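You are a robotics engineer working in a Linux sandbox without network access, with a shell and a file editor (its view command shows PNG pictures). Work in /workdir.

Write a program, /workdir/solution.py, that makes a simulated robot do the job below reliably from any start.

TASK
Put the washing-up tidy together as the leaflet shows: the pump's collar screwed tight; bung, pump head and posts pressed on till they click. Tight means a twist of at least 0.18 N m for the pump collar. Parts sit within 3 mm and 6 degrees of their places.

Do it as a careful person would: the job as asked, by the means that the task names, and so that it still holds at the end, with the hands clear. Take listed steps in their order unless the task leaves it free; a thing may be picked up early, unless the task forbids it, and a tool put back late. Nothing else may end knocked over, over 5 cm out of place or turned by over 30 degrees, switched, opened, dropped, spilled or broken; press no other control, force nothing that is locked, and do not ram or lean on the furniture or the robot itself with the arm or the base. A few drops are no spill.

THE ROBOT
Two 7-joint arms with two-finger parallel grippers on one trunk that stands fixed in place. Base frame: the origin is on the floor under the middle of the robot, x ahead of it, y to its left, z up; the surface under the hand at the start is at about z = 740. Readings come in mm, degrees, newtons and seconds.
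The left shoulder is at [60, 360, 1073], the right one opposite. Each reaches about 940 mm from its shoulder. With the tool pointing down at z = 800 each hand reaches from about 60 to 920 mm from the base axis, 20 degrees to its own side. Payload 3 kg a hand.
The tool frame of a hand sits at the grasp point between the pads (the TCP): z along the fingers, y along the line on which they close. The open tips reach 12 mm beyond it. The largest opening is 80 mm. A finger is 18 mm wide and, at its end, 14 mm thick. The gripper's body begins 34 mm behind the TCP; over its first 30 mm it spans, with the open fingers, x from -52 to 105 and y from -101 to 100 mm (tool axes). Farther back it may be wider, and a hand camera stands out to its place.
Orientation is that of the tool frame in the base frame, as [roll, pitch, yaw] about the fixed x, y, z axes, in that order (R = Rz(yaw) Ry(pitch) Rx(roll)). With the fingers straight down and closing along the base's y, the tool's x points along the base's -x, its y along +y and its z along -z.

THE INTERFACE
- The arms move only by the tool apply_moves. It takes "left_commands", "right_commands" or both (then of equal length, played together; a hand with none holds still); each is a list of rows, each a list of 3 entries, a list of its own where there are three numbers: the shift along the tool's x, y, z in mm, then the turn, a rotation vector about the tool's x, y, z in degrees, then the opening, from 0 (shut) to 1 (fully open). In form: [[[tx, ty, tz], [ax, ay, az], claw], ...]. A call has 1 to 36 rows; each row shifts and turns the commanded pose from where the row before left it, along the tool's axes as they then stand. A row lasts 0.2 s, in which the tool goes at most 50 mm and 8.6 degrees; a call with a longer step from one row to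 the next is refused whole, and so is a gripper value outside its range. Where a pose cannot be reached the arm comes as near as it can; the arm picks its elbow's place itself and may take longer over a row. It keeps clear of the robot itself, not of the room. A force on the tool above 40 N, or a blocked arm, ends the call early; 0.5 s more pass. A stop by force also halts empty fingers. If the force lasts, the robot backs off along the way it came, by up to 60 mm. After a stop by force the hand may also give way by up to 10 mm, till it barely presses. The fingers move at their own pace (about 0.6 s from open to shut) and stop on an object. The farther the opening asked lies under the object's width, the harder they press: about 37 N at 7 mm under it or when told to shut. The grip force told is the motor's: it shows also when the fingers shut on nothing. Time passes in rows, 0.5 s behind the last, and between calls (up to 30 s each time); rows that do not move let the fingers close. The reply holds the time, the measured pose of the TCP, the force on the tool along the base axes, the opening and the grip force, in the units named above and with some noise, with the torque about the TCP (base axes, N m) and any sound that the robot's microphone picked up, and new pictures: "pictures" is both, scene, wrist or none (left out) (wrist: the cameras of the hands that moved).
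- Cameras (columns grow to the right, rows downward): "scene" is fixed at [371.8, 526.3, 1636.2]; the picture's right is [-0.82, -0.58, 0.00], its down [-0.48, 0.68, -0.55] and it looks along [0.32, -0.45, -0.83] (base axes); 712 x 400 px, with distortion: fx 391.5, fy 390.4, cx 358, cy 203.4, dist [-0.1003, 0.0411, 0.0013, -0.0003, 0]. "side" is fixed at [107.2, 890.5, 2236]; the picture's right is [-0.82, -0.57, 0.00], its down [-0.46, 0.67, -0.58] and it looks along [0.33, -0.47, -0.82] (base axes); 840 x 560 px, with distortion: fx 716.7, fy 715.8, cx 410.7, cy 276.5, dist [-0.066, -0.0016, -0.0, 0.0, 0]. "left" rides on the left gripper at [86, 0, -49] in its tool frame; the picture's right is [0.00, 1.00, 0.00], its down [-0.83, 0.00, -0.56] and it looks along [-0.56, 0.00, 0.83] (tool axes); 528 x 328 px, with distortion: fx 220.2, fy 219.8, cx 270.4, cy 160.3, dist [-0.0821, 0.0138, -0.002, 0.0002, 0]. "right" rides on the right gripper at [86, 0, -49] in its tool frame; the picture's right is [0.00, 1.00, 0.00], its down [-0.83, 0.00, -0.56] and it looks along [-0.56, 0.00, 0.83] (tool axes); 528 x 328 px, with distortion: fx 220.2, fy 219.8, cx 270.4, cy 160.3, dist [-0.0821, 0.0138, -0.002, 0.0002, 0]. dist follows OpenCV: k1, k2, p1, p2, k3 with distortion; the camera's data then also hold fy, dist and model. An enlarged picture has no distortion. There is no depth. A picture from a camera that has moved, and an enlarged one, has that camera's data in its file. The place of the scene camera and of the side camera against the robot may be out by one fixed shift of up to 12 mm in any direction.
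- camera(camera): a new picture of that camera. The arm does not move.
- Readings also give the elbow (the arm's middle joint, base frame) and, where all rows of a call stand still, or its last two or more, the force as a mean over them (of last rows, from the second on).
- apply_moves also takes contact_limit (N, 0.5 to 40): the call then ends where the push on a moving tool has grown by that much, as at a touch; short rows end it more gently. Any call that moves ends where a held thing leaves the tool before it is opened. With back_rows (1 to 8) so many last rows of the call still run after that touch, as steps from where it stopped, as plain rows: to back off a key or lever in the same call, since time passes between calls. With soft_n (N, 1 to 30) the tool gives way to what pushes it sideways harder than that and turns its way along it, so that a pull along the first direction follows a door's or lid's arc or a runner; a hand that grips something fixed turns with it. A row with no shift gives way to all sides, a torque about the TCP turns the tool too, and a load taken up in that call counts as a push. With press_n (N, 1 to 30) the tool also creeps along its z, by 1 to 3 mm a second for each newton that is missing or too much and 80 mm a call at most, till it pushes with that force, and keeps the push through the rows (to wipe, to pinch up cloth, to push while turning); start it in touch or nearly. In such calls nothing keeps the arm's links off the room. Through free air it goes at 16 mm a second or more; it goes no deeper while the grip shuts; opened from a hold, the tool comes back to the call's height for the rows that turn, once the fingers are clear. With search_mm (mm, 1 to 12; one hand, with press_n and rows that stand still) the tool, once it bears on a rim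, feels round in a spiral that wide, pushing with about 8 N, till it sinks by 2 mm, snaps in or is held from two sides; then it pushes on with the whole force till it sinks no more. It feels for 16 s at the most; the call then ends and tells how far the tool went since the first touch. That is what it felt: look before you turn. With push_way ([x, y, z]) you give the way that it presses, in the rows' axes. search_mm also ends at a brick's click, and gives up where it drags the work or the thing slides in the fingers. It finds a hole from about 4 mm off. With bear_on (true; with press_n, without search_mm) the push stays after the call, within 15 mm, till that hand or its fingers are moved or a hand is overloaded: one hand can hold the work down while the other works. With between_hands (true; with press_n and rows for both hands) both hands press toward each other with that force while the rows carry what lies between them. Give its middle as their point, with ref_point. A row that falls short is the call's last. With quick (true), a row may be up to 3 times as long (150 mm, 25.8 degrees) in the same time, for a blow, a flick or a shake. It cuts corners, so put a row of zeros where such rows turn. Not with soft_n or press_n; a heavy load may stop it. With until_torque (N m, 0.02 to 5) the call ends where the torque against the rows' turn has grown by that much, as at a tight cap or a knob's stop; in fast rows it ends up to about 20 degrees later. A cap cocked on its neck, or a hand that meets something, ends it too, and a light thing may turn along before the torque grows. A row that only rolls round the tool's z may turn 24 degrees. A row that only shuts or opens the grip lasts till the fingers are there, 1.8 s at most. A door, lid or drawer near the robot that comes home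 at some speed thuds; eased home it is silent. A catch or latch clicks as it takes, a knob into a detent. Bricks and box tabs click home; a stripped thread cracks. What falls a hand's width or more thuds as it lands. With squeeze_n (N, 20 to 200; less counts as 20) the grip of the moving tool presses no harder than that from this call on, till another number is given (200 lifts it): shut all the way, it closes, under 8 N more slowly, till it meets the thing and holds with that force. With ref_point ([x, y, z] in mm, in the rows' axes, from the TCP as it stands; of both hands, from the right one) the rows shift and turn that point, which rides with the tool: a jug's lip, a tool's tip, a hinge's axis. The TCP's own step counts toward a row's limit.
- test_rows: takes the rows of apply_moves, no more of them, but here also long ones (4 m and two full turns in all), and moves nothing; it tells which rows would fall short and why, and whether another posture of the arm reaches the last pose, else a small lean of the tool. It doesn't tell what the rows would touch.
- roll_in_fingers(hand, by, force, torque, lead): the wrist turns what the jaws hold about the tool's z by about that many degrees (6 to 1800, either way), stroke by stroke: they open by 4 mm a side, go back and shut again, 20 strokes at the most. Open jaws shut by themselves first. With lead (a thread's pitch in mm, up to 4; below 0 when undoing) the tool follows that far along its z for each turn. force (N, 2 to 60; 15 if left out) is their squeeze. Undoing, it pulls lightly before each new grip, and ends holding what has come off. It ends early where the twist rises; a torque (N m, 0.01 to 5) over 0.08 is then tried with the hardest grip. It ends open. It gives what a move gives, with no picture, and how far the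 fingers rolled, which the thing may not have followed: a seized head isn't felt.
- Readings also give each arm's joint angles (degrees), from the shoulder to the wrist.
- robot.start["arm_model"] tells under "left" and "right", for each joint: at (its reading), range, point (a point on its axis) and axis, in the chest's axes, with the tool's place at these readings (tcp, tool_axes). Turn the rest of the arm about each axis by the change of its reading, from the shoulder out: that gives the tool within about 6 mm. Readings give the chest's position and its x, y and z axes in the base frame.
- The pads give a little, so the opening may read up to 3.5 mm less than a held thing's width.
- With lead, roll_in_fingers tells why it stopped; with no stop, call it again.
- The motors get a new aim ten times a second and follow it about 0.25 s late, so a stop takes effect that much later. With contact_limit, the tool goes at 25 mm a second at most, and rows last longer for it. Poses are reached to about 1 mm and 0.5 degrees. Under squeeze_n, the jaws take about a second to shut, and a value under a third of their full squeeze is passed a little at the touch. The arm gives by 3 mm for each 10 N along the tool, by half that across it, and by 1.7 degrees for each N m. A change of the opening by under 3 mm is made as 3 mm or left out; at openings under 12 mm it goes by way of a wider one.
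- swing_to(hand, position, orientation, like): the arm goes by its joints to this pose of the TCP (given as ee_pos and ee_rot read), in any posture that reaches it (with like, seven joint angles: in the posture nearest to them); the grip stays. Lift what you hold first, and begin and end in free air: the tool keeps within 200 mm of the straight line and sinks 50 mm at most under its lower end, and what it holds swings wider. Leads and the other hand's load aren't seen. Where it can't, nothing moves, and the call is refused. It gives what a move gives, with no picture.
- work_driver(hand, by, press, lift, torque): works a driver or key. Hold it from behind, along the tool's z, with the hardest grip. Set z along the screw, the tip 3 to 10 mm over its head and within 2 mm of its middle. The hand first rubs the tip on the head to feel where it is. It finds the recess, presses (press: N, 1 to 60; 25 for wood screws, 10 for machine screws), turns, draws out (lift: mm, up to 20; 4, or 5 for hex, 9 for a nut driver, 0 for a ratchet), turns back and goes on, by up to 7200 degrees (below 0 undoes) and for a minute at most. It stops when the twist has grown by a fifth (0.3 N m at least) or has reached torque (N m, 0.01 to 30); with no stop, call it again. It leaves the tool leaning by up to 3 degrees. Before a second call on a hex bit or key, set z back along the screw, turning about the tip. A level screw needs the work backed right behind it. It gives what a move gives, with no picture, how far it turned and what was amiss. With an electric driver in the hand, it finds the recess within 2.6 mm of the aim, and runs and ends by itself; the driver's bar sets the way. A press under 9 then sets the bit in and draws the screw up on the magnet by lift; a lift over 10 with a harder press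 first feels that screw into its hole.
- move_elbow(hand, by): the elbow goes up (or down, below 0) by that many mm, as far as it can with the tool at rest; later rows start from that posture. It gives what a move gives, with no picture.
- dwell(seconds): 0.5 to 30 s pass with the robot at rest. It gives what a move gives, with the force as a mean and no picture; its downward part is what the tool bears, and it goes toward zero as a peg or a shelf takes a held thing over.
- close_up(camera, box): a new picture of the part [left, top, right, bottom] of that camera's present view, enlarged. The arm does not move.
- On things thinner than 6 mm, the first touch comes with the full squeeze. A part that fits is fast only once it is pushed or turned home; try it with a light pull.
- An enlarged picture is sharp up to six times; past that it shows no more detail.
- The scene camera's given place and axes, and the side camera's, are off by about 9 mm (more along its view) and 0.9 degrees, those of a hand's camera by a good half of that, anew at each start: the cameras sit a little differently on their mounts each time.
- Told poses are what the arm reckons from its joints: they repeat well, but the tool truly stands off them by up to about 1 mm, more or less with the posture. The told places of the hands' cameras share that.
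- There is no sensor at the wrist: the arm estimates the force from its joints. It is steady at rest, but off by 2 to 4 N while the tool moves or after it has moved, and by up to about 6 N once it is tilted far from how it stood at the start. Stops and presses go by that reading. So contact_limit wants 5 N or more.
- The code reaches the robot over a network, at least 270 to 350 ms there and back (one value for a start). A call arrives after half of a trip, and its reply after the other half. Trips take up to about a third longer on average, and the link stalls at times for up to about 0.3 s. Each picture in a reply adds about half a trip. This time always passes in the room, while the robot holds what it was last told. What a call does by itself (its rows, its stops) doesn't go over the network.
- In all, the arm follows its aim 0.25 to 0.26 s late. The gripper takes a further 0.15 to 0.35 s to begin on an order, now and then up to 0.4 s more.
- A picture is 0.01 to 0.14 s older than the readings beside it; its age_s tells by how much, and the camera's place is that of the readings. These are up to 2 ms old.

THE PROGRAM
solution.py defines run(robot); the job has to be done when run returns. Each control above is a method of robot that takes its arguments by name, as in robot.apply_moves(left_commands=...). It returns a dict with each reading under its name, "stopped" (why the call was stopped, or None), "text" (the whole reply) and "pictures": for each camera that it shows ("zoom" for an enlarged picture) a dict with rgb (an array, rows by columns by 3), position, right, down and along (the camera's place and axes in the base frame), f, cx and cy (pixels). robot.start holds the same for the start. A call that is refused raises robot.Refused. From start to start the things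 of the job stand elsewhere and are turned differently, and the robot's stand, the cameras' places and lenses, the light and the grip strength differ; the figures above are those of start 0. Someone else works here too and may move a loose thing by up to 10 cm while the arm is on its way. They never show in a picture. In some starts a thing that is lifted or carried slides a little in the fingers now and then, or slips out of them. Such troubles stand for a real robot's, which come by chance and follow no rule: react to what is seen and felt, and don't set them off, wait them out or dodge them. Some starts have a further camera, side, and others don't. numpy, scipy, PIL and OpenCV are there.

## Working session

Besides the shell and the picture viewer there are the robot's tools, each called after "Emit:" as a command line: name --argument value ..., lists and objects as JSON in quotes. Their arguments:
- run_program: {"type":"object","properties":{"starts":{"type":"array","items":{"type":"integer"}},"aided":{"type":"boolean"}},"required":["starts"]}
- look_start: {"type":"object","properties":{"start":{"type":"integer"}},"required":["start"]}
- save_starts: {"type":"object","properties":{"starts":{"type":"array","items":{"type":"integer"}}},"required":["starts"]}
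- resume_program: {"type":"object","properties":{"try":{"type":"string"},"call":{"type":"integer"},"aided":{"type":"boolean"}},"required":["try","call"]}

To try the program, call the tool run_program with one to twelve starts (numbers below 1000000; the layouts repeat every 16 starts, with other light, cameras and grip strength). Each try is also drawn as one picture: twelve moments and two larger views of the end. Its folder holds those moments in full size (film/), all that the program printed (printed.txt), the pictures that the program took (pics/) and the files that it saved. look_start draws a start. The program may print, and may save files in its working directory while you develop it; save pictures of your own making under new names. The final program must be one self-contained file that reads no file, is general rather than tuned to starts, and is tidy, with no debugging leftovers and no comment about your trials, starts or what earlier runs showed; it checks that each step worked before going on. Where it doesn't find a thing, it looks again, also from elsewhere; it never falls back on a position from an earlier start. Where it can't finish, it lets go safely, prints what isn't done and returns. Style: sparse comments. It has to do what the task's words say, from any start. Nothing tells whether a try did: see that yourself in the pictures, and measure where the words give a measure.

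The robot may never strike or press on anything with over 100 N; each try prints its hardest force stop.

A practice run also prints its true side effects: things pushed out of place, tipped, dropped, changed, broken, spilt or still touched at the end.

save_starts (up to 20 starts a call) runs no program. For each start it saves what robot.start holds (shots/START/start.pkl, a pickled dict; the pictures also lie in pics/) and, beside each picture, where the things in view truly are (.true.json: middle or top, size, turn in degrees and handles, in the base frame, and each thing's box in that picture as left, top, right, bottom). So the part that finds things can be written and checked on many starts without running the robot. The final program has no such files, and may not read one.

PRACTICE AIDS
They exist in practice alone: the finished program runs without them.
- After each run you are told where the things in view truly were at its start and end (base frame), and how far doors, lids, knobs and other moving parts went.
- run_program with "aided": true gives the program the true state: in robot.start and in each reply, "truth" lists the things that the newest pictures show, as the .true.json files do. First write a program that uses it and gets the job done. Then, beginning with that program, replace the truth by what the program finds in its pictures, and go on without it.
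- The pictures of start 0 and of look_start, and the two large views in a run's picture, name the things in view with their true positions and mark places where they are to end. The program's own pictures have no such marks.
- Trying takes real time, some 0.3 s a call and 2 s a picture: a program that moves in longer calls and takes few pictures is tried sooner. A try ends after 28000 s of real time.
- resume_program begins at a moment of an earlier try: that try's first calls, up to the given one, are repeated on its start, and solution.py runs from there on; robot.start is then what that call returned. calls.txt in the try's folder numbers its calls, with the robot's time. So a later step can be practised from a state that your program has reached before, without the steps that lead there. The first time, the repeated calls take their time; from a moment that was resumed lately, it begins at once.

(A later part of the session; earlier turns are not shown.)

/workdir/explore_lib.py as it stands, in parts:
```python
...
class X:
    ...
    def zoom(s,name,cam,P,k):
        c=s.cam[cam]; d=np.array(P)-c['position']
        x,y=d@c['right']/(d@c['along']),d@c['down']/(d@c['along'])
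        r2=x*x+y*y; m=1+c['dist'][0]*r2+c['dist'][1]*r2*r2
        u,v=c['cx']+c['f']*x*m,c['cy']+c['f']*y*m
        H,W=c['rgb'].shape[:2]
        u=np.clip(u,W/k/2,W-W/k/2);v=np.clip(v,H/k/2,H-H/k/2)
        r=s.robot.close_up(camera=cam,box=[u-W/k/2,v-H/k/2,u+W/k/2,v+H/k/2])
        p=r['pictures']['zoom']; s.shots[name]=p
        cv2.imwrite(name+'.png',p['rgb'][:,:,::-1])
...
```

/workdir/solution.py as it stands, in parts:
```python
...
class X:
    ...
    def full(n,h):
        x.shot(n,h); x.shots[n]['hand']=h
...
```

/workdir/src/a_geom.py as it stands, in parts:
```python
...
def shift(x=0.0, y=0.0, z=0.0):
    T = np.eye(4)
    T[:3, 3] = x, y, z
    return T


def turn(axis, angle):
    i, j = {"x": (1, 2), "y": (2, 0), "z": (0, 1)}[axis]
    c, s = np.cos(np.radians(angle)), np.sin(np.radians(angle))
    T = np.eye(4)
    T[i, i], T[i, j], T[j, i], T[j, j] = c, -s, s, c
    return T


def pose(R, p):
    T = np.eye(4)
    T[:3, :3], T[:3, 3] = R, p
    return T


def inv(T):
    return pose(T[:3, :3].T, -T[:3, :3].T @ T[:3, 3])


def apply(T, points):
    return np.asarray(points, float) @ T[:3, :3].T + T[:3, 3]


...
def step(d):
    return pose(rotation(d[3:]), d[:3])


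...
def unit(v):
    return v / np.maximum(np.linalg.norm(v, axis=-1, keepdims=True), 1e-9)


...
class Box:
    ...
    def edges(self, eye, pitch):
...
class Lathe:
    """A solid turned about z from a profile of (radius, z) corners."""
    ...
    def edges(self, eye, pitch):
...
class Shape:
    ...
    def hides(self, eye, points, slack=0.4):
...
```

```bash
cd /workdir; cat > dev.py <<'E'
import pickle,sys,numpy as np,cv2
sys.path.insert(0,'/workdir/src')
from a_geom import *
np.set_printoptions(suppress=True,precision=2,linewidth=200)
class V:
    def __init__(s,p,name=''):
        s.name=name; s.rgb=p['rgb']; s.img=cv2.GaussianBlur(p['rgb'].astype(np.float32),(0,0),.6)
        s.f=p['f']; s.c=np.array([p['cx'],p['cy']])-.5
        R=np.c_[p['right'],p['down'],p['along']]; u,_,vt=np.linalg.svd(R)
        s.told=pose(u@vt,p['position']); s.hand=p.get('hand'); s.tool=p.get('tool')
    def proj(s,T,P):
        q=apply(inv(T),P); return q[:,:2]/q[:,2:]*s.f+s.c, q[:,2]
def load(run):
    S=pickle.load(open(f'/workdir/runs/{run}/shots.pkl','rb'))
    return {k:V(p,k) for k,p in S.items() if 'dist' not in p}
def search(v,uv,n,L):
    t=np.c_[-n[:,1],n[:,0]]; k=np.arange(-L-1.5,L+1.6,.5)
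    pr=0
    for o in(-2,-1,0,1,2):
        m=(uv[:,None]+k[None,:,None]*n[:,None]+o*t[:,None]).astype(np.float32)
        pr=pr+cv2.remap(v.img,m[...,0],m[...,1],cv2.INTER_CUBIC,borderMode=cv2.BORDER_REPLICATE)/5
    g=np.linalg.norm(pr[:,2:]-pr[:,:-2],axis=2); k=k[1:-1]
    pk=(g[:,1:-1]>=g[:,2:])&(g[:,1:-1]>g[:,:-2])
    sc=np.where(pk,g[:,1:-1]/(g[:,1:-1]+8)*np.exp(-.5*(k[1:-1]/(.6*L))**2),0)
    j=sc.argmax(1)+1; i=np.arange(len(j))
    a,b,c=g[i,j-1],g[i,j],g[i,j+1]
    off=k[j]+.5*.5*(a-c)/np.minimum(a-2*b+c,-1e-6)
    w=np.where(sc.max(1)>0,np.clip((b-2)/8,0,1),0)
    return np.where(w>0,off,0),w
def raw_edges(shape,eye,pitch):
    P,Tn=[],[]
    for so,b in zip(shape.solids,shape.backs):
        p,t=so.edges(apply(b,eye),pitch); P.append(apply(so.frame,p)); Tn.append(t@so.frame[:3,:3].T)
    return np.vstack(P),np.vstack(Tn)
import a_geom
class Frozen:
    """record / replay sample counts so that perturbed shapes have the same samples"""
    def __init__(s): s.orig=a_geom.spread
    def record(s):
        s.log=[]
        def f(l,p): r=s.orig(l,p); s.log.append(r); return r
        a_geom.spread=f
    def replay(s):
        it=iter(s.log); a_geom.spread=lambda l,p: next(it)
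    def done(s): a_geom.spread=s.orig
def bundle(objs,par,sig,sched,verbose=True,px=7):
    """objs: list of (build(par)->(shape,T), views, keys).  par: dict of floats; camera terms '<hand>0..5'; per view terms '<view>@0..5'"""
    keys=[k for k in par if sig.get(k,0)>0]; p0=dict(par); ix={k:i for i,k in enumerate(keys)}
    def cam(v,par):
        T=v.told@step(np.array([par.get(f'{v.hand}{i}',0) for i in range(6)]))
        g=getattr(v,'group',v.name)
        if f'{g}@0' in par: T=T@step(np.array([par.get(f'{g}@{i}',0) for i in range(6)]))
        return T
    for L in sched:
        H=np.diag([1/sig[k]**2 for k in keys]); b=np.array([(p0[k]-par[k])/sig[k]**2 for k in keys]); stats=[]
        for build,views,oks in objs:
            oks=[k for k in oks if k in ix]
            sh,T=build(par); pert={k:build({**par,k:par[k]+1e-3}) for k in oks}
            for v in views:
                C=cam(v,par); eye=apply(inv(T),C[:3,3]); pitch=px*np.linalg.norm(eye-sh.middle)/v.f
                fr=Frozen(); fr.record(); P,t=raw_edges(sh,eye,pitch); fr.done()
                uv,z=v.proj(C,apply(T,P)); uv2,_=v.proj(C,apply(T,P+.1*t))
                h,w_=v.img.shape[:2]
                ok=~sh.hides(eye,P)&(z>10)&(uv[:,0]>5)&(uv[:,1]>5)&(uv[:,0]<w_-6)&(uv[:,1]<h-6)
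                if hasattr(v,'occ'):
                    for osh,oT in v.occ(par): ok&=~osh.hides(apply(inv(oT),C[:3,3]),apply(inv(oT)@T,P))
                if ok.sum()<5: continue
                d=unit(uv2-uv)[ok]; n=np.c_[-d[:,1],d[:,0]]; uv=uv[ok]
                off,w=search(v,uv,n,L)
                J=np.zeros((len(uv),len(keys)))
                for k in oks:
                    s2,T2=pert[k]; fr.replay()
                    try: P2,_=raw_edges(s2,apply(inv(T2),C[:3,3]),pitch)
                    except StopIteration: P2=P[:1]
                    fr.done()
                    if len(P2)==len(P): J[:,ix[k]]=((v.proj(C,apply(T2,P2[ok]))[0]-uv)*n).sum(1)/1e-3
                g=getattr(v,'group',v.name)
                for k in [f'{v.hand}{i}' for i in range(6)]+[f'{g}@{i}' for i in range(6)]:
                    if k in ix: J[:,ix[k]]=((v.proj(cam(v,{**par,k:par[k]+1e-3}),apply(T,P[ok]))[0]-uv)*n).sum(1)/1e-3
                s=max(.5,L/4); ww=w/(1+(off/s)**2)**2/s**2*.3
                H+=J.T@(J*ww[:,None]); b+=J.T@(ww*off); stats.append((np.median(np.abs(off[w>.5])) if (w>.5).any() else 9,((np.abs(off)<1)&(w>.3)).mean()))
        dx=np.linalg.solve(H,b)
        for k in keys: par[k]+=dx[ix[k]]
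        if verbose: print(L,np.mean(stats,0),np.abs(dx).max().round(3))
    sd=np.sqrt(np.diag(np.linalg.inv(H)))
    return cam,{k:sd[ix[k]] for k in keys}
def overlay(v,C,items,sc=1,px=4,col=(255,0,255)):
    im=cv2.resize(v.rgb[:,:,::-1],None,fx=sc,fy=sc,interpolation=cv2.INTER_CUBIC)
    for sh,T in items:
        eye=apply(inv(T),C[:3,3]); P,t=sh.edges(eye,px*np.linalg.norm(eye-sh.middle)/v.f)
        uv,z=v.proj(C,apply(T,P))
        for u in np.round((uv[z>0]+.5)*sc-.5).astype(int):
            if 0<=u[0]<im.shape[1] and 0<=u[1]<im.shape[0]: im[u[1]:u[1]+1+(sc>1.6),u[0]:u[0]+1+(sc>1.6)]=col
    im=im[::-1,::-1].copy(); cv2.putText(im,v.name,(3,14),0,.5,(0,255,255),1)
    return im
def sheet(ims,cols,f='/workdir/v/a.png'):
    ims=list(ims)
    while len(ims)%cols: ims.append(ims[0]*0)
    cv2.imwrite(f,np.vstack([np.hstack(ims[i:i+cols]) for i in range(0,len(ims),cols)]))
def ortho(v,C,T,z,xr,yr,res):
    xs=np.arange(xr[0],xr[1],res); ys=np.arange(yr[1],yr[0],-res); X,Y=np.meshgrid(xs,ys)
    uv,_=v.proj(C,apply(T,np.c_[X.ravel(),Y.ravel(),np.full(X.size,z)])); uv=uv.reshape(*X.shape,2).astype(np.float32)
    return cv2.remap(v.rgb[:,:,::-1],uv[...,0],uv[...,1],cv2.INTER_CUBIC)
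E
cat > m1.py <<'E'
from dev import *
Vs=load('004_start8')
T=shift(596,-48,740)@turn('z',-3)
ims=[]
for n in ['R6w','R2w']:
    v=Vs[n]; im=ortho(v,v.told,T,25,(-145,145),(-75,75),.25); im=cv2.convertScaleAbs(im,alpha=1.8)
    for x in range(-140,141,20): cv2.line(im,(int((x+145)*4),0),(int((x+145)*4),12),(0,255,255)); cv2.putText(im,str(x),(int((x+145)*4)-10,25),0,.4,(0,255,255))
    for y in range(-60,61,20): cv2.line(im,(0,int((75-y)*4)),(12,int((75-y)*4)),(0,255,255)); cv2.putText(im,str(y),(14,int((75-y)*4)),0,.4,(0,255,255))
    ims.append(im); print(apply(inv(T),v.told[:3,3]))
sheet(ims,1)
E
python3 m1.py
```

```text
[ -3.55  -4.79 290.6 ]
[  7.89  74.92 279.5 ]
```

View /workdir/v/a.png

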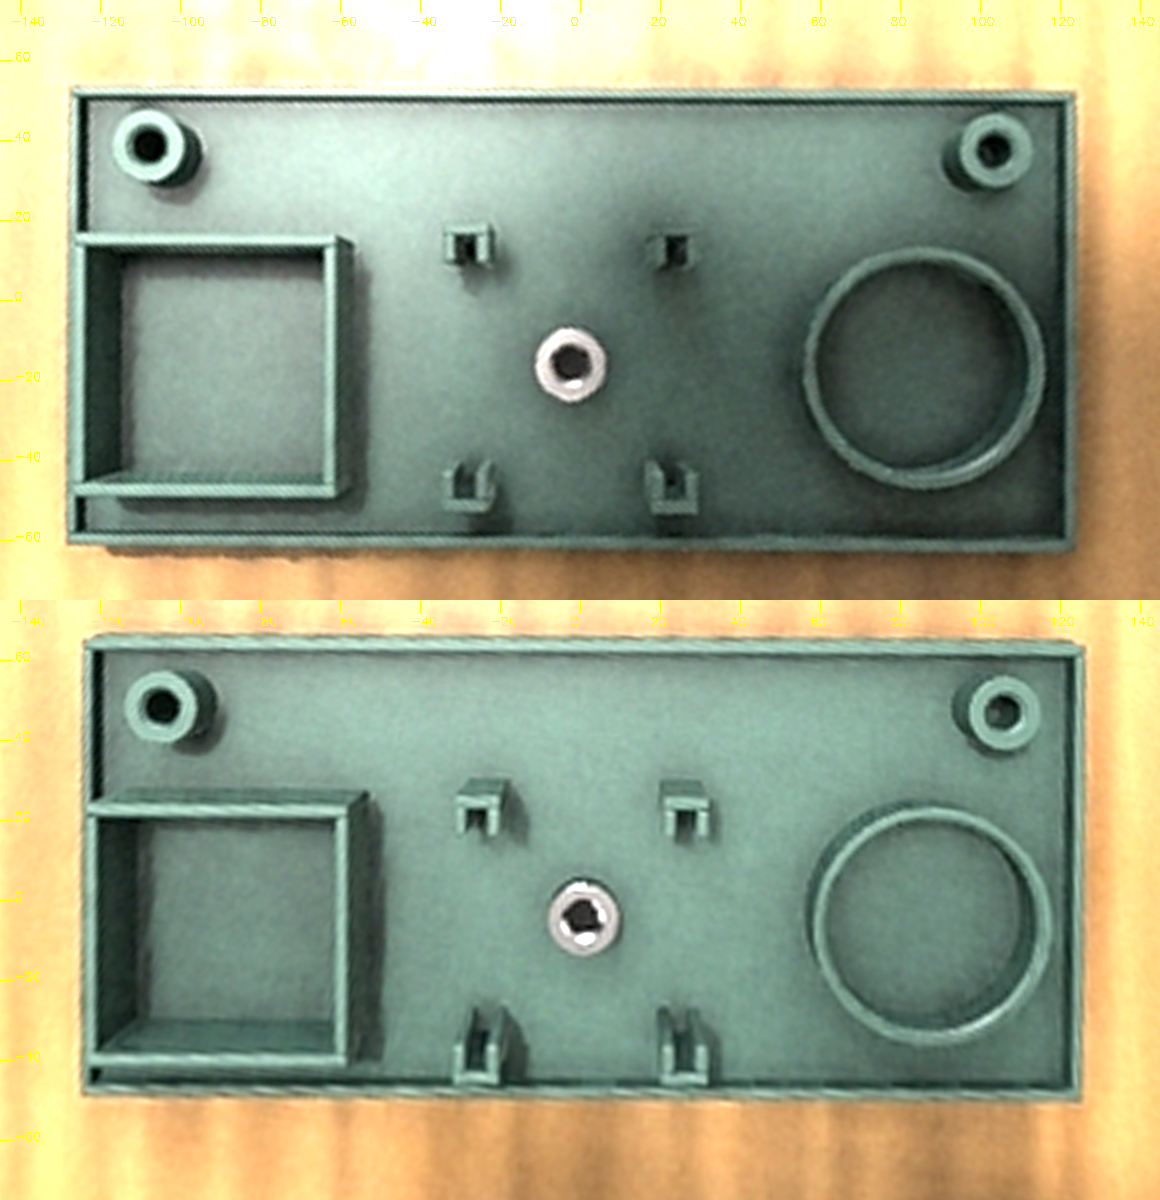

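```bash
cd /workdir; cat > m2.py <<'E'
from dev import *
Vs=load('004_start8')
def Tb(p): return shift(p['x'],p['y'],740+p['z'])@turn('z',p['a'])
def outer(p): return Shape(Box((-130,130),(-60,60),(4,p['rim']))),Tb(p)
def full(p):
    fl,rim,t=p['fl'],p['rim'],p['rt']; X,Y=p['X'],p['Y']
    S=[Box((-130,130),(-60,60),(p['z0'],fl),radius=1.5)]
    S+=[Box((-X,X),(s*(Y-t),s*Y),(fl-1,rim)) for s in(1,-1)]+[Box((s*(X-t),s*X),(-Y,Y),(fl-1,rim)) for s in(1,-1)]
    wx,wy,a,b,h=p['wx'],p['wy'],p['wi'],p['wo'],p['wh']
    S+=[Box((wx-b,wx+b),(wy+s*a,wy+s*b),(fl,h)) for s in(1,-1)]+[Box((wx+s*a,wx+s*b),(wy-b,wy+b),(fl,h)) for s in(1,-1)]
    for sx in(1,-1):
        for sy in(1,-1):
            cx=sx*p['cx']; cy=p['cy']
            S+=[Box((cx+s*p['ci'],cx+s*p['co']),(cy+sy*p['c0'],cy+sy*p['c2']),(fl,p['ch'])) for s in(1,-1)]
            S+=[Box((cx-p['co'],cx+p['co']),(cy+sy*p['c1'],cy+sy*p['c2']),(fl,p['ch']))]
        S+=[Lathe([(p['pr'],fl),(p['pr'],p['ph']),(p['pc'],p['ph']),(p['pi'],p['ph']-p['pd']),(p['pi'],fl)],shift(sx*p['px'],p['py']))]
    S+=[Lathe([(p['dr'],fl),(p['dr'],p['dh']),(p['dc'],p['dh']),(p['di'],p['dh']-p['dd']),(p['di'],fl)],shift(p['dx'],p['dy']))]
    S+=[Lathe([(p['ur'],fl),(p['ur'],p['uh']),(p['uc'],p['uh']),(p['ui'],p['uh']-p['ud']),(p['ui'],fl)],shift(p['ux'],p['uy']))]
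    return Shape(*S),Tb(p)
if __name__=='__main__':
    par=dict(x=596,y=-48,z=0,a=-3,rim=17)
    sig=dict(x=.3,y=.3,a=1,rim=3,z=.01)
    for h in('left','right'):
        for i in range(6): par[f'{h}{i}']=0; sig[f'{h}{i}']=5 if i<3 else .6
    W=[v for k,v in Vs.items() if k[0] in'RL' and k[-1]=='w']
    cam,sd=bundle([(outer,W,['x','y','a','rim'])],par,sig,[14,12,10,8,6,5,4,4])
    print({k:round(v,2) for k,v in par.items()})
    sh=dict(fl=12,rt=2.5,X=130,Y=60,z0=4,wx=-90,wy=-12,wi=28.8,wo=32,wh=34,cx=26,cy=-12,ci=2.7,co=5.7,c0=25,c1=31.5,c2=34.5,ch=37,pr=9,ph=28,pc=5.3,pi=4.2,pd=1.2,px=107,py=44,dr=9,dh=24,dc=5.3,di=4.2,dd=1.2,dx=0,dy=-12,ur=30,uh=24,uc=28,ui=26.8,ud=1.2,ux=88,uy=-12)
    par.update(sh); sig.update({k:1.5 for k in sh}); sig['X']=sig['Y']=.3
    Z=[v for k,v in Vs.items() if k[0]=='R' and k[-1]!='w']
    cam,sd=bundle([(full,W,['x','y','a','rim']+list(sh))],par,sig,[4,3,3,2.5,2])
    print({k:round(float(v),2) for k,v in par.items()})
    pickle.dump(par,open('par_base.pkl','wb'))
    sheet([overlay(Vs[n],cam(Vs[n],par),[full(par)],1.3) for n in['R30','R31','R32','R60','R61','R62']],3)
E
time python3 m2.py
```

```text
14 [1.87 0.3 ] 2.125
12 [1.28 0.43] 1.381
10 [0.81 0.59] 0.51
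8 [0.68 0.68] 0.341
6 [0.61 0.75] 0.237
5 [0.51 0.81] 0.399
4 [0.48 0.84] 0.53
4 [0.46 0.84] 0.375
{'x': np.float64(596.14), 'y': np.float64(-48.24), 'z': np.float64(0.0), 'a': np.float64(-3.12), 'rim': np.float64(13.81), 'left0': np.float64(0.17), 'left1': np.float64(2.02), 'left2': np.float64(2.21), 'left3': np.float64(0.63), 'left4': np.float64(-0.25), 'left5': np.float64(-0.02), 'right0': np.float64(-0.66), 'right1': np.float64(2.09), 'right2': np.float64(-4.51), 'right3': np.float64(-0.31), 'right4': np.float64(0.17), 'right5': np.float64(-0.2)}
4 [0.74 0.61] 0.464
3 [0.65 0.66] 0.361
3 [0.62 0.67] 0.401
2.5 [0.59 0.68] 0.455
2 [0.55 0.7 ] 0.448
{'x': 596.13, 'y': -48.3, 'z': 0.0, 'a': -3.2, 'rim': 13.86, 'left0': -1.37, 'left1': 0.34, 'left2': 1.57, 'left3': 0.29, 'left4': -0.03, 'left5': 0.16, 'right0': -1.5, 'right1': 1.85, 'right2': -5.23, 'right3': -0.43, 'right4': 0.32, 'right5': -0.07, 'fl': 12.79, 'rt': 2.18, 'X': 130.36, 'Y': 59.86, 'z0': 3.01, 'wx': -89.7, 'wy': -12.07, 'wi': 29.08, 'wo': 31.8, 'wh': 34.11, 'cx': 25.78, 'cy': -12.19, 'ci': 2.83, 'co': 5.69, 'c0': 25.48, 'c1': 31.89, 'c2': 34.74, 'ch': 36.68, 'pr': 9.0, 'ph': 28.29, 'pc': 5.36, 'pi': 4.23, 'pd': 2.03, 'px': 106.88, 'py': 43.68, 'dr': 8.84, 'dh': 23.03, 'dc': 5.26, 'di': 4.28, 'dd': 1.5, 'dx': -0.09, 'dy': -11.94, 'ur': 29.9, 'uh': 23.79, 'uc': 27.77, 'ui': 27.25, 'ud': 0.71, 'ux': 88.64, 'uy': -12.3}
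real	0m17.457s
user	0m23.155s
sys	0m0.296s
```

View /workdir/v/a.png

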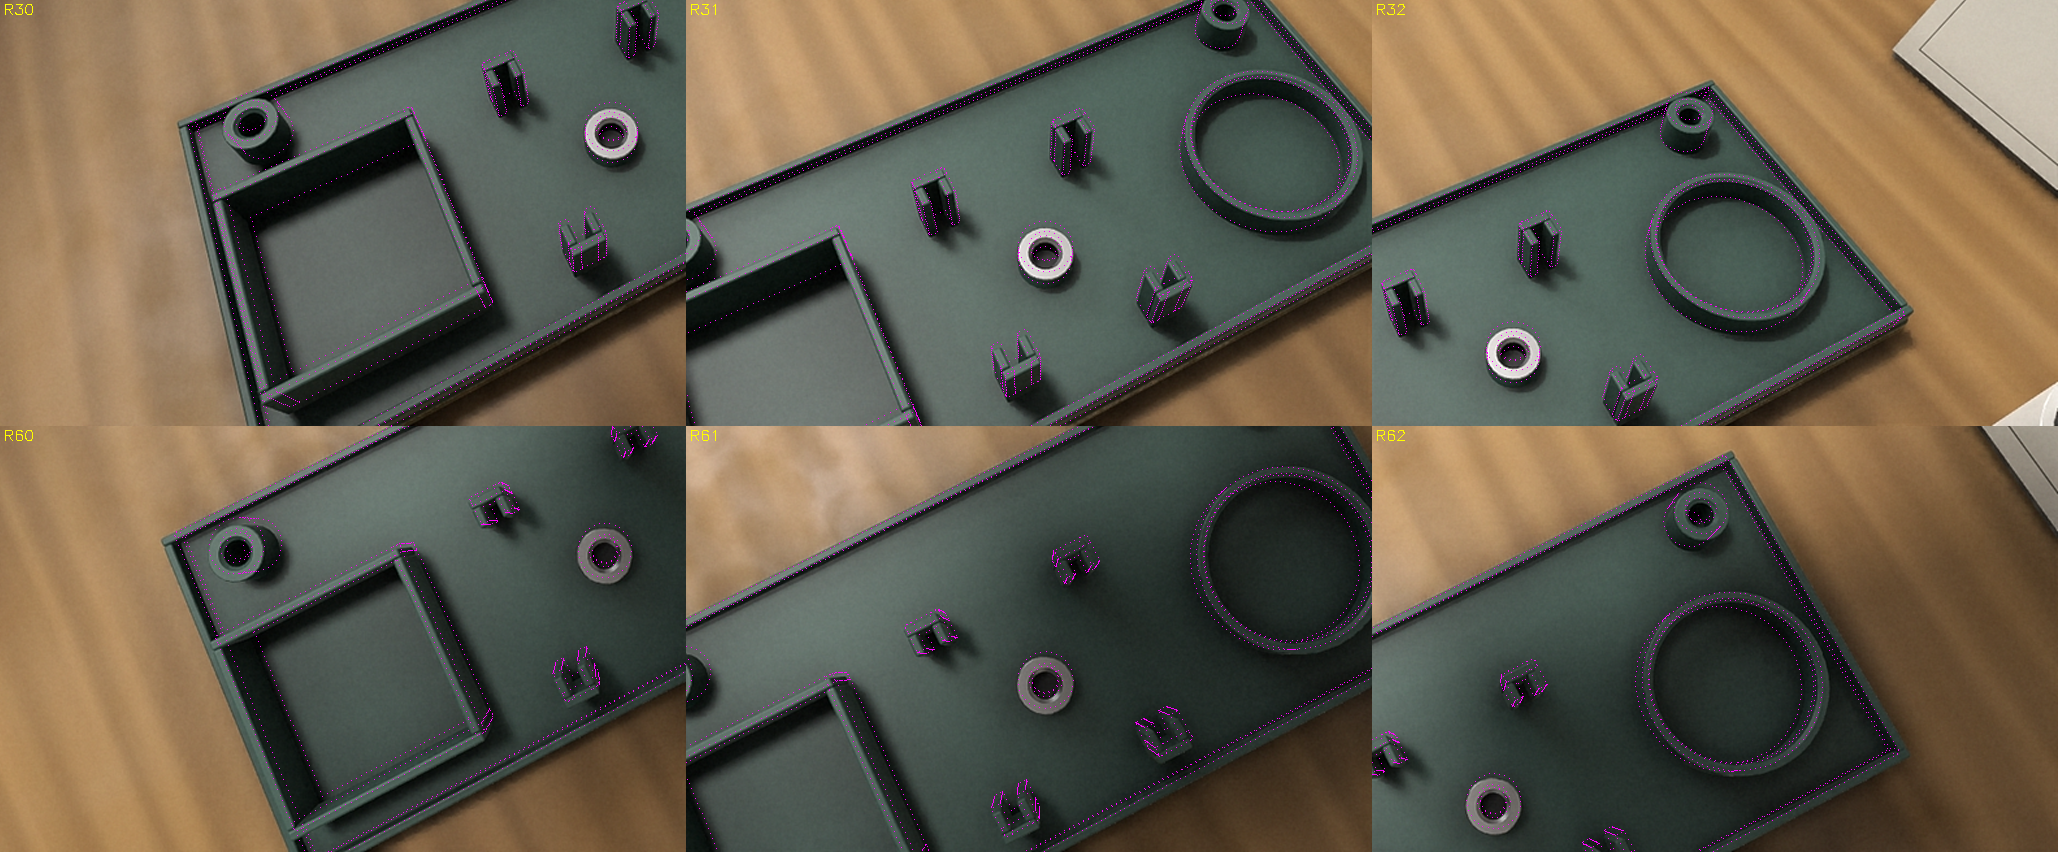

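```bash
cd /workdir; cat > m3.py <<'E'
from m2 import *
par=pickle.load(open('par_base.pkl','rb'))
shk=[k for k in par if k not in 'x y z a'.split() and not k.startswith(('left','right'))]
sig=dict(x=.3,y=.3,a=1,z=0); sig.update({k:1.5 for k in shk}); sig['X']=sig['Y']=sig['ch']=0
par.update(rim=18,X=130,Y=60,ch=37,fl=13,rt=2.5)
for h in('left','right'):
    for i in range(6): sig[f'{h}{i}']=5 if i<3 else .6
W=[v for k,v in Vs.items() if k[0] in'RL' and k[-1]=='w']; Z=[v for k,v in Vs.items() if k[0]=='R' and k[-1]!='w']
for v in W+Z:
    v.group=v.name[:2]
    for i in range(6): par[f'{v.group}@{i}']=0; sig[f'{v.group}@{i}']=.4 if i<3 else .06
s0={k:(0 if k in shk else v) for k,v in sig.items()}
cam,sd=bundle([(full,W,['x','y','a'])],par,s0,[5,4,3,3,3,2,2],verbose=False)
cam,sd=bundle([(full,W+Z,['x','y','a']+shk)],par,sig,[5,5,4,4,3,3,3,2,2,2,2])
print({k:round(float(v),2) for k,v in par.items()})
pickle.dump(par,open('par_base2.pkl','wb'))
sheet([overlay(Vs[n],cam(Vs[n],par),[full(par)],1.9,px=6) for n in['R30','R41','R42','R50']],2)
E
time python3 m3.py
```

```text
5 [0.77 0.58] 0.599
5 [0.67 0.62] 0.677
4 [0.56 0.67] 0.591
4 [0.54 0.68] 0.593
3 [0.49 0.71] 0.269
3 [0.48 0.71] 0.28
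3 [0.48 0.71] 0.382
2 [0.42 0.72] 0.259
2 [0.41 0.72] 0.435
2 [0.4  0.72] 0.338
2 [0.39 0.72] 0.145
{'x': 596.24, 'y': -48.22, 'z': 0.0, 'a': -3.09, 'rim': 18.5, 'left0': -2.65, 'left1': -3.33, 'left2': 0.42, 'left3': -0.46, 'left4': 0.22, 'left5': -0.14, 'right0': -1.56, 'right1': 4.32, 'right2': -4.61, 'right3': -0.08, 'right4': 0.35, 'right5': -0.17, 'fl': 12.91, 'rt': 2.49, 'X': 130.0, 'Y': 60.0, 'z0': 2.17, 'wx': -89.66, 'wy': -12.27, 'wi': 29.52, 'wo': 32.05, 'wh': 35.02, 'cx': 25.61, 'cy': -12.3, 'ci': 2.71, 'co': 5.57, 'c0': 25.84, 'c1': 32.5, 'c2': 35.08, 'ch': 37.0, 'pr': 9.0, 'ph': 26.5, 'pc': 4.95, 'pi': 4.32, 'pd': 1.16, 'px': 107.31, 'py': 43.01, 'dr': 9.01, 'dh': 20.69, 'dc': 5.57, 'di': 4.3, 'dd': 1.03, 'dx': 0.05, 'dy': -12.31, 'ur': 30.13, 'uh': 23.34, 'uc': 27.63, 'ui': 27.59, 'ud': 0.09, 'ux': 89.45, 'uy': -12.2, 'R0@0': -0.51, 'R0@1': -0.6, 'R0@2': -0.56, 'R0@3': -0.07, 'R0@4': -0.04, 'R0@5': 0.01, 'R1@0': 0.37, 'R1@1': -0.62, 'R1@2': 0.02, 'R1@3': 0.08, 'R1@4': 0.03, 'R1@5': 0.0, 'R2@0': 0.2, 'R2@1': -0.04, 'R2@2': -0.31, 'R2@3': 0.13, 'R2@4': 0.04, 'R2@5': -0.07, 'R3@0': -0.22, 'R3@1': 0.11, 'R3@2': -0.06, 'R3@3': -0.06, 'R3@4': -0.03, 'R3@5': -0.02, 'R4@0': -0.03, 'R4@1': 0.28, 'R4@2': -0.29, 'R4@3': -0.04, 'R4@4': -0.02, 'R4@5': 0.05, 'R5@0': 0.55, 'R5@1': 0.45, 'R5@2': 0.5, 'R5@3': -0.0, 'R5@4': 0.04, 'R5@5': 0.03, 'R6@0': -0.36, 'R6@1': 0.43, 'R6@2': 0.7, 'R6@3': -0.05, 'R6@4': -0.03, 'R6@5': -0.01, 'L0@0': -0.05, 'L0@1': 0.12, 'L0@2': -0.13, 'L0@3': -0.0, 'L0@4': 0.0, 'L0@5': -0.01, 'L1@0': -0.08, 'L1@1': -0.01, 'L1@2': -0.07, 'L1@3': -0.01, 'L1@4': 0.01, 'L1@5': -0.01, 'L2@0': 0.15, 'L2@1': 0.05, 'L2@2': -0.03, 'L2@3': -0.0, 'L2@4': -0.01, 'L2@5': 0.0, 'L3@0': -0.06, 'L3@1': -0.11, 'L3@2': 0.32, 'L3@3': -0.02, 'L3@4': -0.02, 'L3@5': -0.01, 'L4@0':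 0.04, 'L4@1': -0.07, 'L4@2': -0.11, 'L4@3': 0.03, 'L4@4': 0.03, 'L4@5': 0.02}
real	1m19.303s
user	1m57.637s
sys	0m0.232s
```

View /workdir/v/a.png

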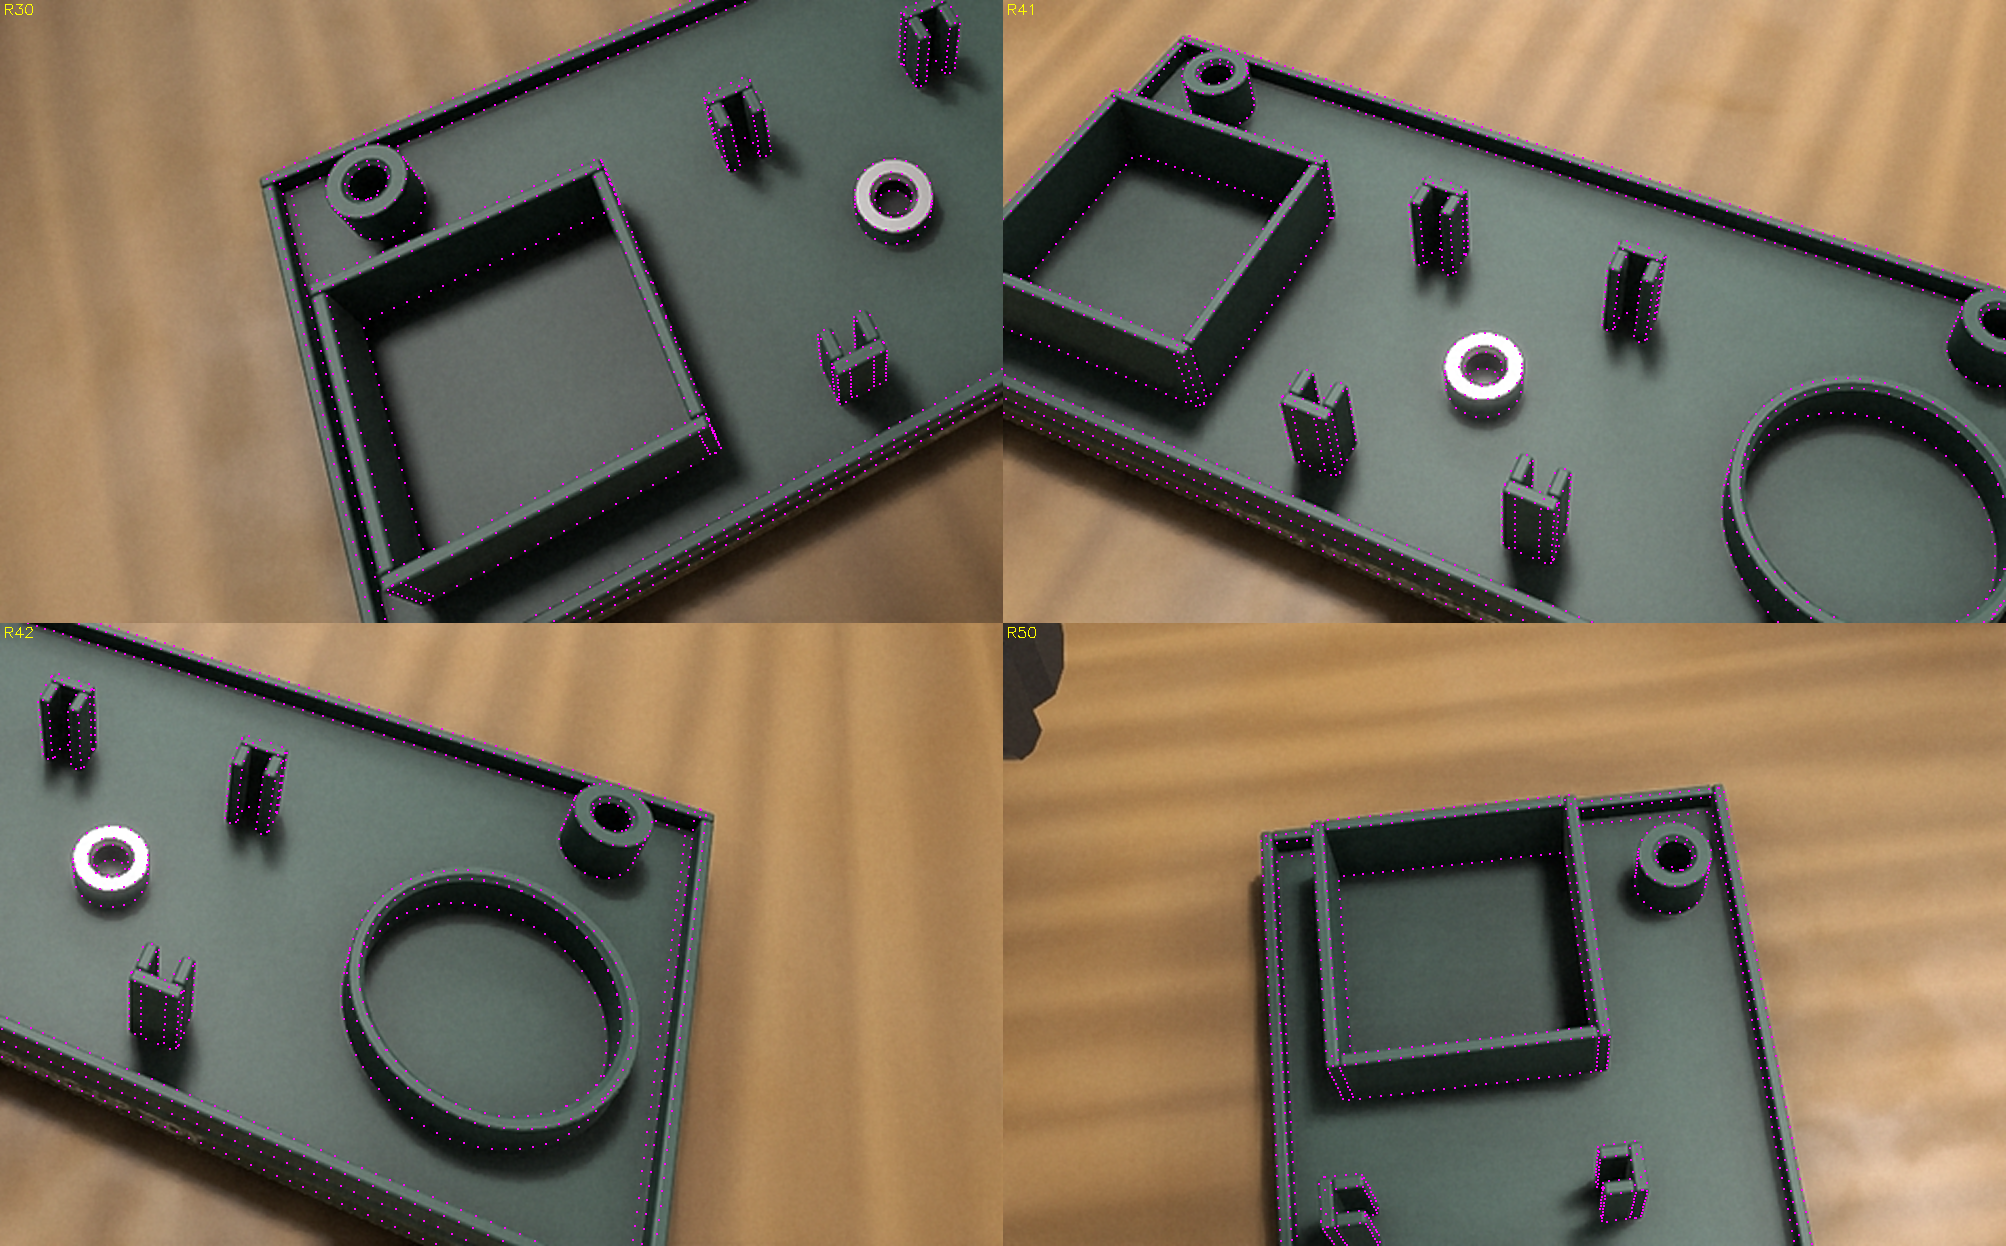

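```bash
cd /workdir; cat > m4.py <<'E'
from m2 import *
import os
par=pickle.load(open('par_base2.pkl','rb'))
shk=[k for k in par if k not in 'x y z a'.split() and not k.startswith(('left','right')) and '@' not in k]
sig=dict(x=.3,y=.3,a=1,z=0); sig.update({k:1.5 for k in shk}); sig['X']=sig['Y']=.15; sig['ch']=0
par.update(rim=float(sys.argv[1]),X=129.85,Y=59.85,ch=36.85,fl=13,rt=2.7,wi=29.2,wo=32.1,ui=27,uc=27.8,ud=.8)
for h in('left','right'):
    for i in range(6): sig[f'{h}{i}']=5 if i<3 else .6
W=[v for k,v in Vs.items() if k[0] in'RL' and k[-1]=='w']; Z=[v for k,v in Vs.items() if k[0]=='R' and k[-1]!='w']
for v in W+Z:
    v.group=v.name[:2]
    for i in range(6): par[f'{v.group}@{i}']*=.7; sig[f'{v.group}@{i}']=.4 if i<3 else .06
cam,sd=bundle([(full,W[7:]+Z,['x','y','a']+shk)],par,sig,[4,4,4,3,3,3,3,3,3,2,2,2,2],verbose=False)
cam,sd=bundle([(full,W[7:]+Z,['x','y','a']+shk)],par,sig,[2,2])
print({k:round(float(v),2) for k,v in par.items() if '@' not in k})
pickle.dump(par,open(f'par_base3_{sys.argv[1]}.pkl','wb'))
E
export OMP_NUM_THREADS=1 OPENBLAS_NUM_THREADS=1; python3 m4.py 19.3 > o1 & python3 m4.py 20.5 > o2; wait; cat o1 o2
```

```text
2 [0.36 0.73] 0.167
2 [0.36 0.73] 0.171
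{'x': 596.09, 'y': -48.18, 'z': 0.0, 'a': -3.16, 'rim': 18.31, 'left0': -2.56, 'left1': -2.91, 'left2': -0.36, 'left3': -0.36, 'left4': 0.19, 'left5': -0.1, 'right0': -1.35, 'right1': 4.18, 'right2': -4.75, 'right3': -0.13, 'right4': 0.3, 'right5': -0.12, 'fl': 12.57, 'rt': 2.57, 'X': 130.07, 'Y': 60.17, 'z0': 0.95, 'wx': -89.88, 'wy': -12.32, 'wi': 29.56, 'wo': 32.13, 'wh': 34.79, 'cx': 25.65, 'cy': -12.37, 'ci': 2.71, 'co': 5.54, 'c0': 25.86, 'c1': 32.46, 'c2': 35.23, 'ch': 36.85, 'pr': 9.06, 'ph': 26.35, 'pc': 4.69, 'pi': 4.34, 'pd': 1.14, 'px': 107.54, 'py': 43.02, 'dr': 9.03, 'dh': 20.37, 'dc': 5.6, 'di': 4.35, 'dd': 1.7, 'dx': 0.01, 'dy': -12.34, 'ur': 30.62, 'uh': 23.18, 'uc': 27.34, 'ui': 27.37, 'ud': 0.16, 'ux': 90.12, 'uy': -12.33}
2 [0.39 0.72] 0.198
2 [0.38 0.73] 0.088
{'x': 596.15, 'y': -48.14, 'z': 0.0, 'a': -3.05, 'rim': 18.74, 'left0': -2.61, 'left1': -3.01, 'left2': 0.81, 'left3': -0.36, 'left4': 0.22, 'left5': -0.2, 'right0': -1.82, 'right1': 4.24, 'right2': -3.89, 'right3': -0.1, 'right4': 0.41, 'right5': -0.19, 'fl': 12.54, 'rt': 2.6, 'X': 130.49, 'Y': 59.97, 'z0': 2.82, 'wx': -89.61, 'wy': -12.33, 'wi': 29.48, 'wo': 32.06, 'wh': 34.73, 'cx': 25.54, 'cy': -12.32, 'ci': 2.71, 'co': 5.52, 'c0': 25.74, 'c1': 32.37, 'c2': 35.04, 'ch': 36.85, 'pr': 9.03, 'ph': 26.23, 'pc': 4.53, 'pi': 4.3, 'pd': 1.08, 'px': 107.14, 'py': 42.84, 'dr': 9.0, 'dh': 20.26, 'dc': 5.57, 'di': 4.33, 'dd': 1.8, 'dx': 0.01, 'dy': -12.26, 'ur': 30.54, 'uh': 23.16, 'uc': 27.17, 'ui': 27.2, 'ud': 0.13, 'ux': 89.81, 'uy': -12.31}
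```

```bash
cd /workdir; cat > m5.py <<'E'
from m2 import *
par=pickle.load(open('par_base3_19.3.pkl','rb'))
def cam(v):
    g=v.name[:2]
    return v.told@step(np.array([par[f'{v.hand}{i}'] for i in range(6)]))@step(np.array([par[f'{g}@{i}'] for i in range(6)]))
# edge profile across each side of the rim: positions of gradient peaks as rays in the cross-section
T=Tb(par)
for side,(o,u,nn) in dict(back=((0,60,0),(1,0,0),(0,1,0)),front=((0,-60,0),(1,0,0),(0,-1,0)),right=((130,0,0),(0,1,0),(1,0,0)),left=((-130,30,0),(0,.3,0),(-1,0,0))).items():
    o,u,nn=map(np.array,(o,u,nn)); print(side)
    for n,v in Vs.items():
        if n[0]!='R' or n[-1]=='w': continue
        C=cam(v); ds=np.arange(-14,14,.05); ss=np.linspace(-30,30,60)
        P=o+ss[:,None,None]*u+ds[None,:,None]*nn+[0,0,19]
        uv,_=v.proj(C,apply(T,P.reshape(-1,3))); uv=uv.reshape(len(ss),-1,2).astype(np.float32)
        ok=((uv>2)&(uv<[525,325])).all((1,2))
        if ok.sum()<40 or (side in('back','front') and n[2]!='1'): continue
        pr=cv2.remap(v.rgb.astype(np.float32),uv[...,0],uv[...,1],cv2.INTER_CUBIC)[ok].mean(0)
        g=np.gradient(cv2.GaussianBlur(pr.sum(1)[None]/3,(0,0),2)[0])/.05; a=np.abs(g)
        pk=[i for i in range(1,len(g)-1) if a[i]>a[i-1] and a[i]>=a[i+1] and a[i]>7]
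        e=apply(inv(T),C[:3,3])-o
        print(' ',n,'tan %.2f'%((e@nn)/(e[2]-19)),[(round(float(ds[i]),2),int(g[i])) for i in pk])
E
python3 m5.py
```

```text
back
  R01 tan -0.26 [(-5.8, -46), (-4.4, -25), (-3.4, -11), (-2.55, 102), (-1.55, -9), (0.05, 39), (0.75, -8)]
  R31 tan -0.65 [(-8.4, -36), (-7.65, 9), (-6.9, -67), (-6.0, 11), (-4.05, -10), (-2.95, 103), (-1.7, -13), (-0.4, 50), (0.45, -10)]
  R41 tan -0.90 [(-10.1, -30), (-8.35, -74), (-7.3, 12), (-4.4, -9), (-2.95, 116), (-1.7, -25), (-0.55, 46), (0.5, -9)]
  R51 tan -0.24 [(-7.15, -10), (-6.0, -45), (-4.35, -38), (-3.4, -8), (-2.4, 121), (-1.55, -15), (-1.15, 7), (-0.6, -49), (0.05, 84), (0.7, -15)]
  R61 tan -0.22 [(-5.65, -39), (-4.2, -49), (-3.35, -11), (-2.45, 104), (-1.55, -14), (-0.55, -33), (0.05, 73), (0.7, -12)]
front
  R01 tan -0.20 [(-12.5, 16), (-11.85, -7), (-9.6, -16), (-3.25, -7), (-2.55, 59), (-1.85, -18), (0.15, -39), (1.05, 8), (3.35, 18)]
  R11 tan -0.46 [(-11.25, -10), (-10.55, 27), (-9.85, -16), (-8.1, -18), (-7.5, -25), (-6.4, -8), (-5.65, 96), (-4.85, -49), (-4.1, 11), (-3.45, -23), (-2.75, 55), (-2.1, -11)]
  R21 tan -0.50 [(-10.55, -8), (-9.65, 30), (-8.75, -26), (-7.55, 7), (-6.6, -38), (-5.7, 108), (-4.85, -57), (-4.15, 11), (-3.5, -19), (-2.75, 44), (-2.0, -9)]
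  R51 tan -0.20 [(-12.35, 16), (-11.7, -7), (-9.35, -9), (-3.25, -7), (-2.5, 67), (-1.85, -32), (-1.1, 7), (0.2, -38), (1.05, 7), (3.65, 18)]
right
  R02 tan -0.98 [(-8.8, 13), (-7.4, -24), (-4.4, -14), (-3.25, -7), (-1.85, 75), (-0.55, -31), (1.0, 55), (2.2, -10)]
  R12 tan -0.64 [(-11.6, 11), (-7.65, -10), (-6.4, -50), (-2.75, 83), (-1.85, -23), (-0.6, -11), (0.1, 40), (0.8, -9)]
  R22 tan -0.46 [(-10.95, 8), (-7.05, -9), (-4.65, 7), (-3.95, -51), (-3.25, 8), (-1.15, 87), (-0.35, -23), (1.05, -20), (1.65, 46), (2.3, -11)]
  R32 tan -0.71 [(-9.85, 11), (-6.3, 7), (-5.45, -66), (-4.6, 10), (-2.35, -9), (-1.3, 117), (-0.45, -60), (0.25, 9), (0.75, -9), (1.5, 44), (2.25, -7)]
  R42 tan -0.26 [(-13.35, 8), (-11.9, 12), (-8.55, -7), (-3.2, 10), (-2.6, -78), (-2.05, 7), (-1.7, -9), (-0.95, 137), (-0.25, -57), (0.3, 9), (0.65, 9), (1.3, -60), (1.85, 42), (2.95, 16)]
  R62 tan -0.47 [(-6.9, -10), (-4.0, -17), (-1.2, 57), (-0.4, -11), (1.45, 8)]
left
  R20 tan -0.51 [(-5.4, -17), (-4.35, -67), (-3.6, 12), (-2.15, -7), (-1.15, 93), (-0.25, -10), (0.85, -23), (1.5, 74), (2.15, -14)]
  R30 tan -0.29 [(-5.85, 18), (-4.65, -7), (-2.8, -81), (-2.05, 11), (-1.5, -13), (-0.55, 115), (0.3, -14), (0.75, 18), (1.35, -98), (1.9, 133), (2.5, -26)]
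  R40 tan -0.82 [(-6.35, -33), (-1.5, 43), (-0.4, -9), (1.1, 22), (2.6, 41), (3.6, -13), (5.35, 24)]
  R41 tan -0.82 [(-6.4, -31), (-1.55, 45), (-0.55, -7), (1.1, 22), (2.55, 44), (3.6, -12), (5.3, 30), (6.2, -7)]
  R50 tan -0.66 [(-5.45, -77), (-4.45, 12), (-2.6, -9), (-1.4, 108), (-0.45, -19), (0.35, -13), (1.2, 57), (2.1, -11)]
  R60 tan -0.47 [(-5.1, -17), (-4.0, -102), (-3.3, 15), (-2.0, -7), (-0.95, 98), (-0.15, -13), (0.45, 11), (1.0, -51), (1.55, 97), (2.2, -16)]
```

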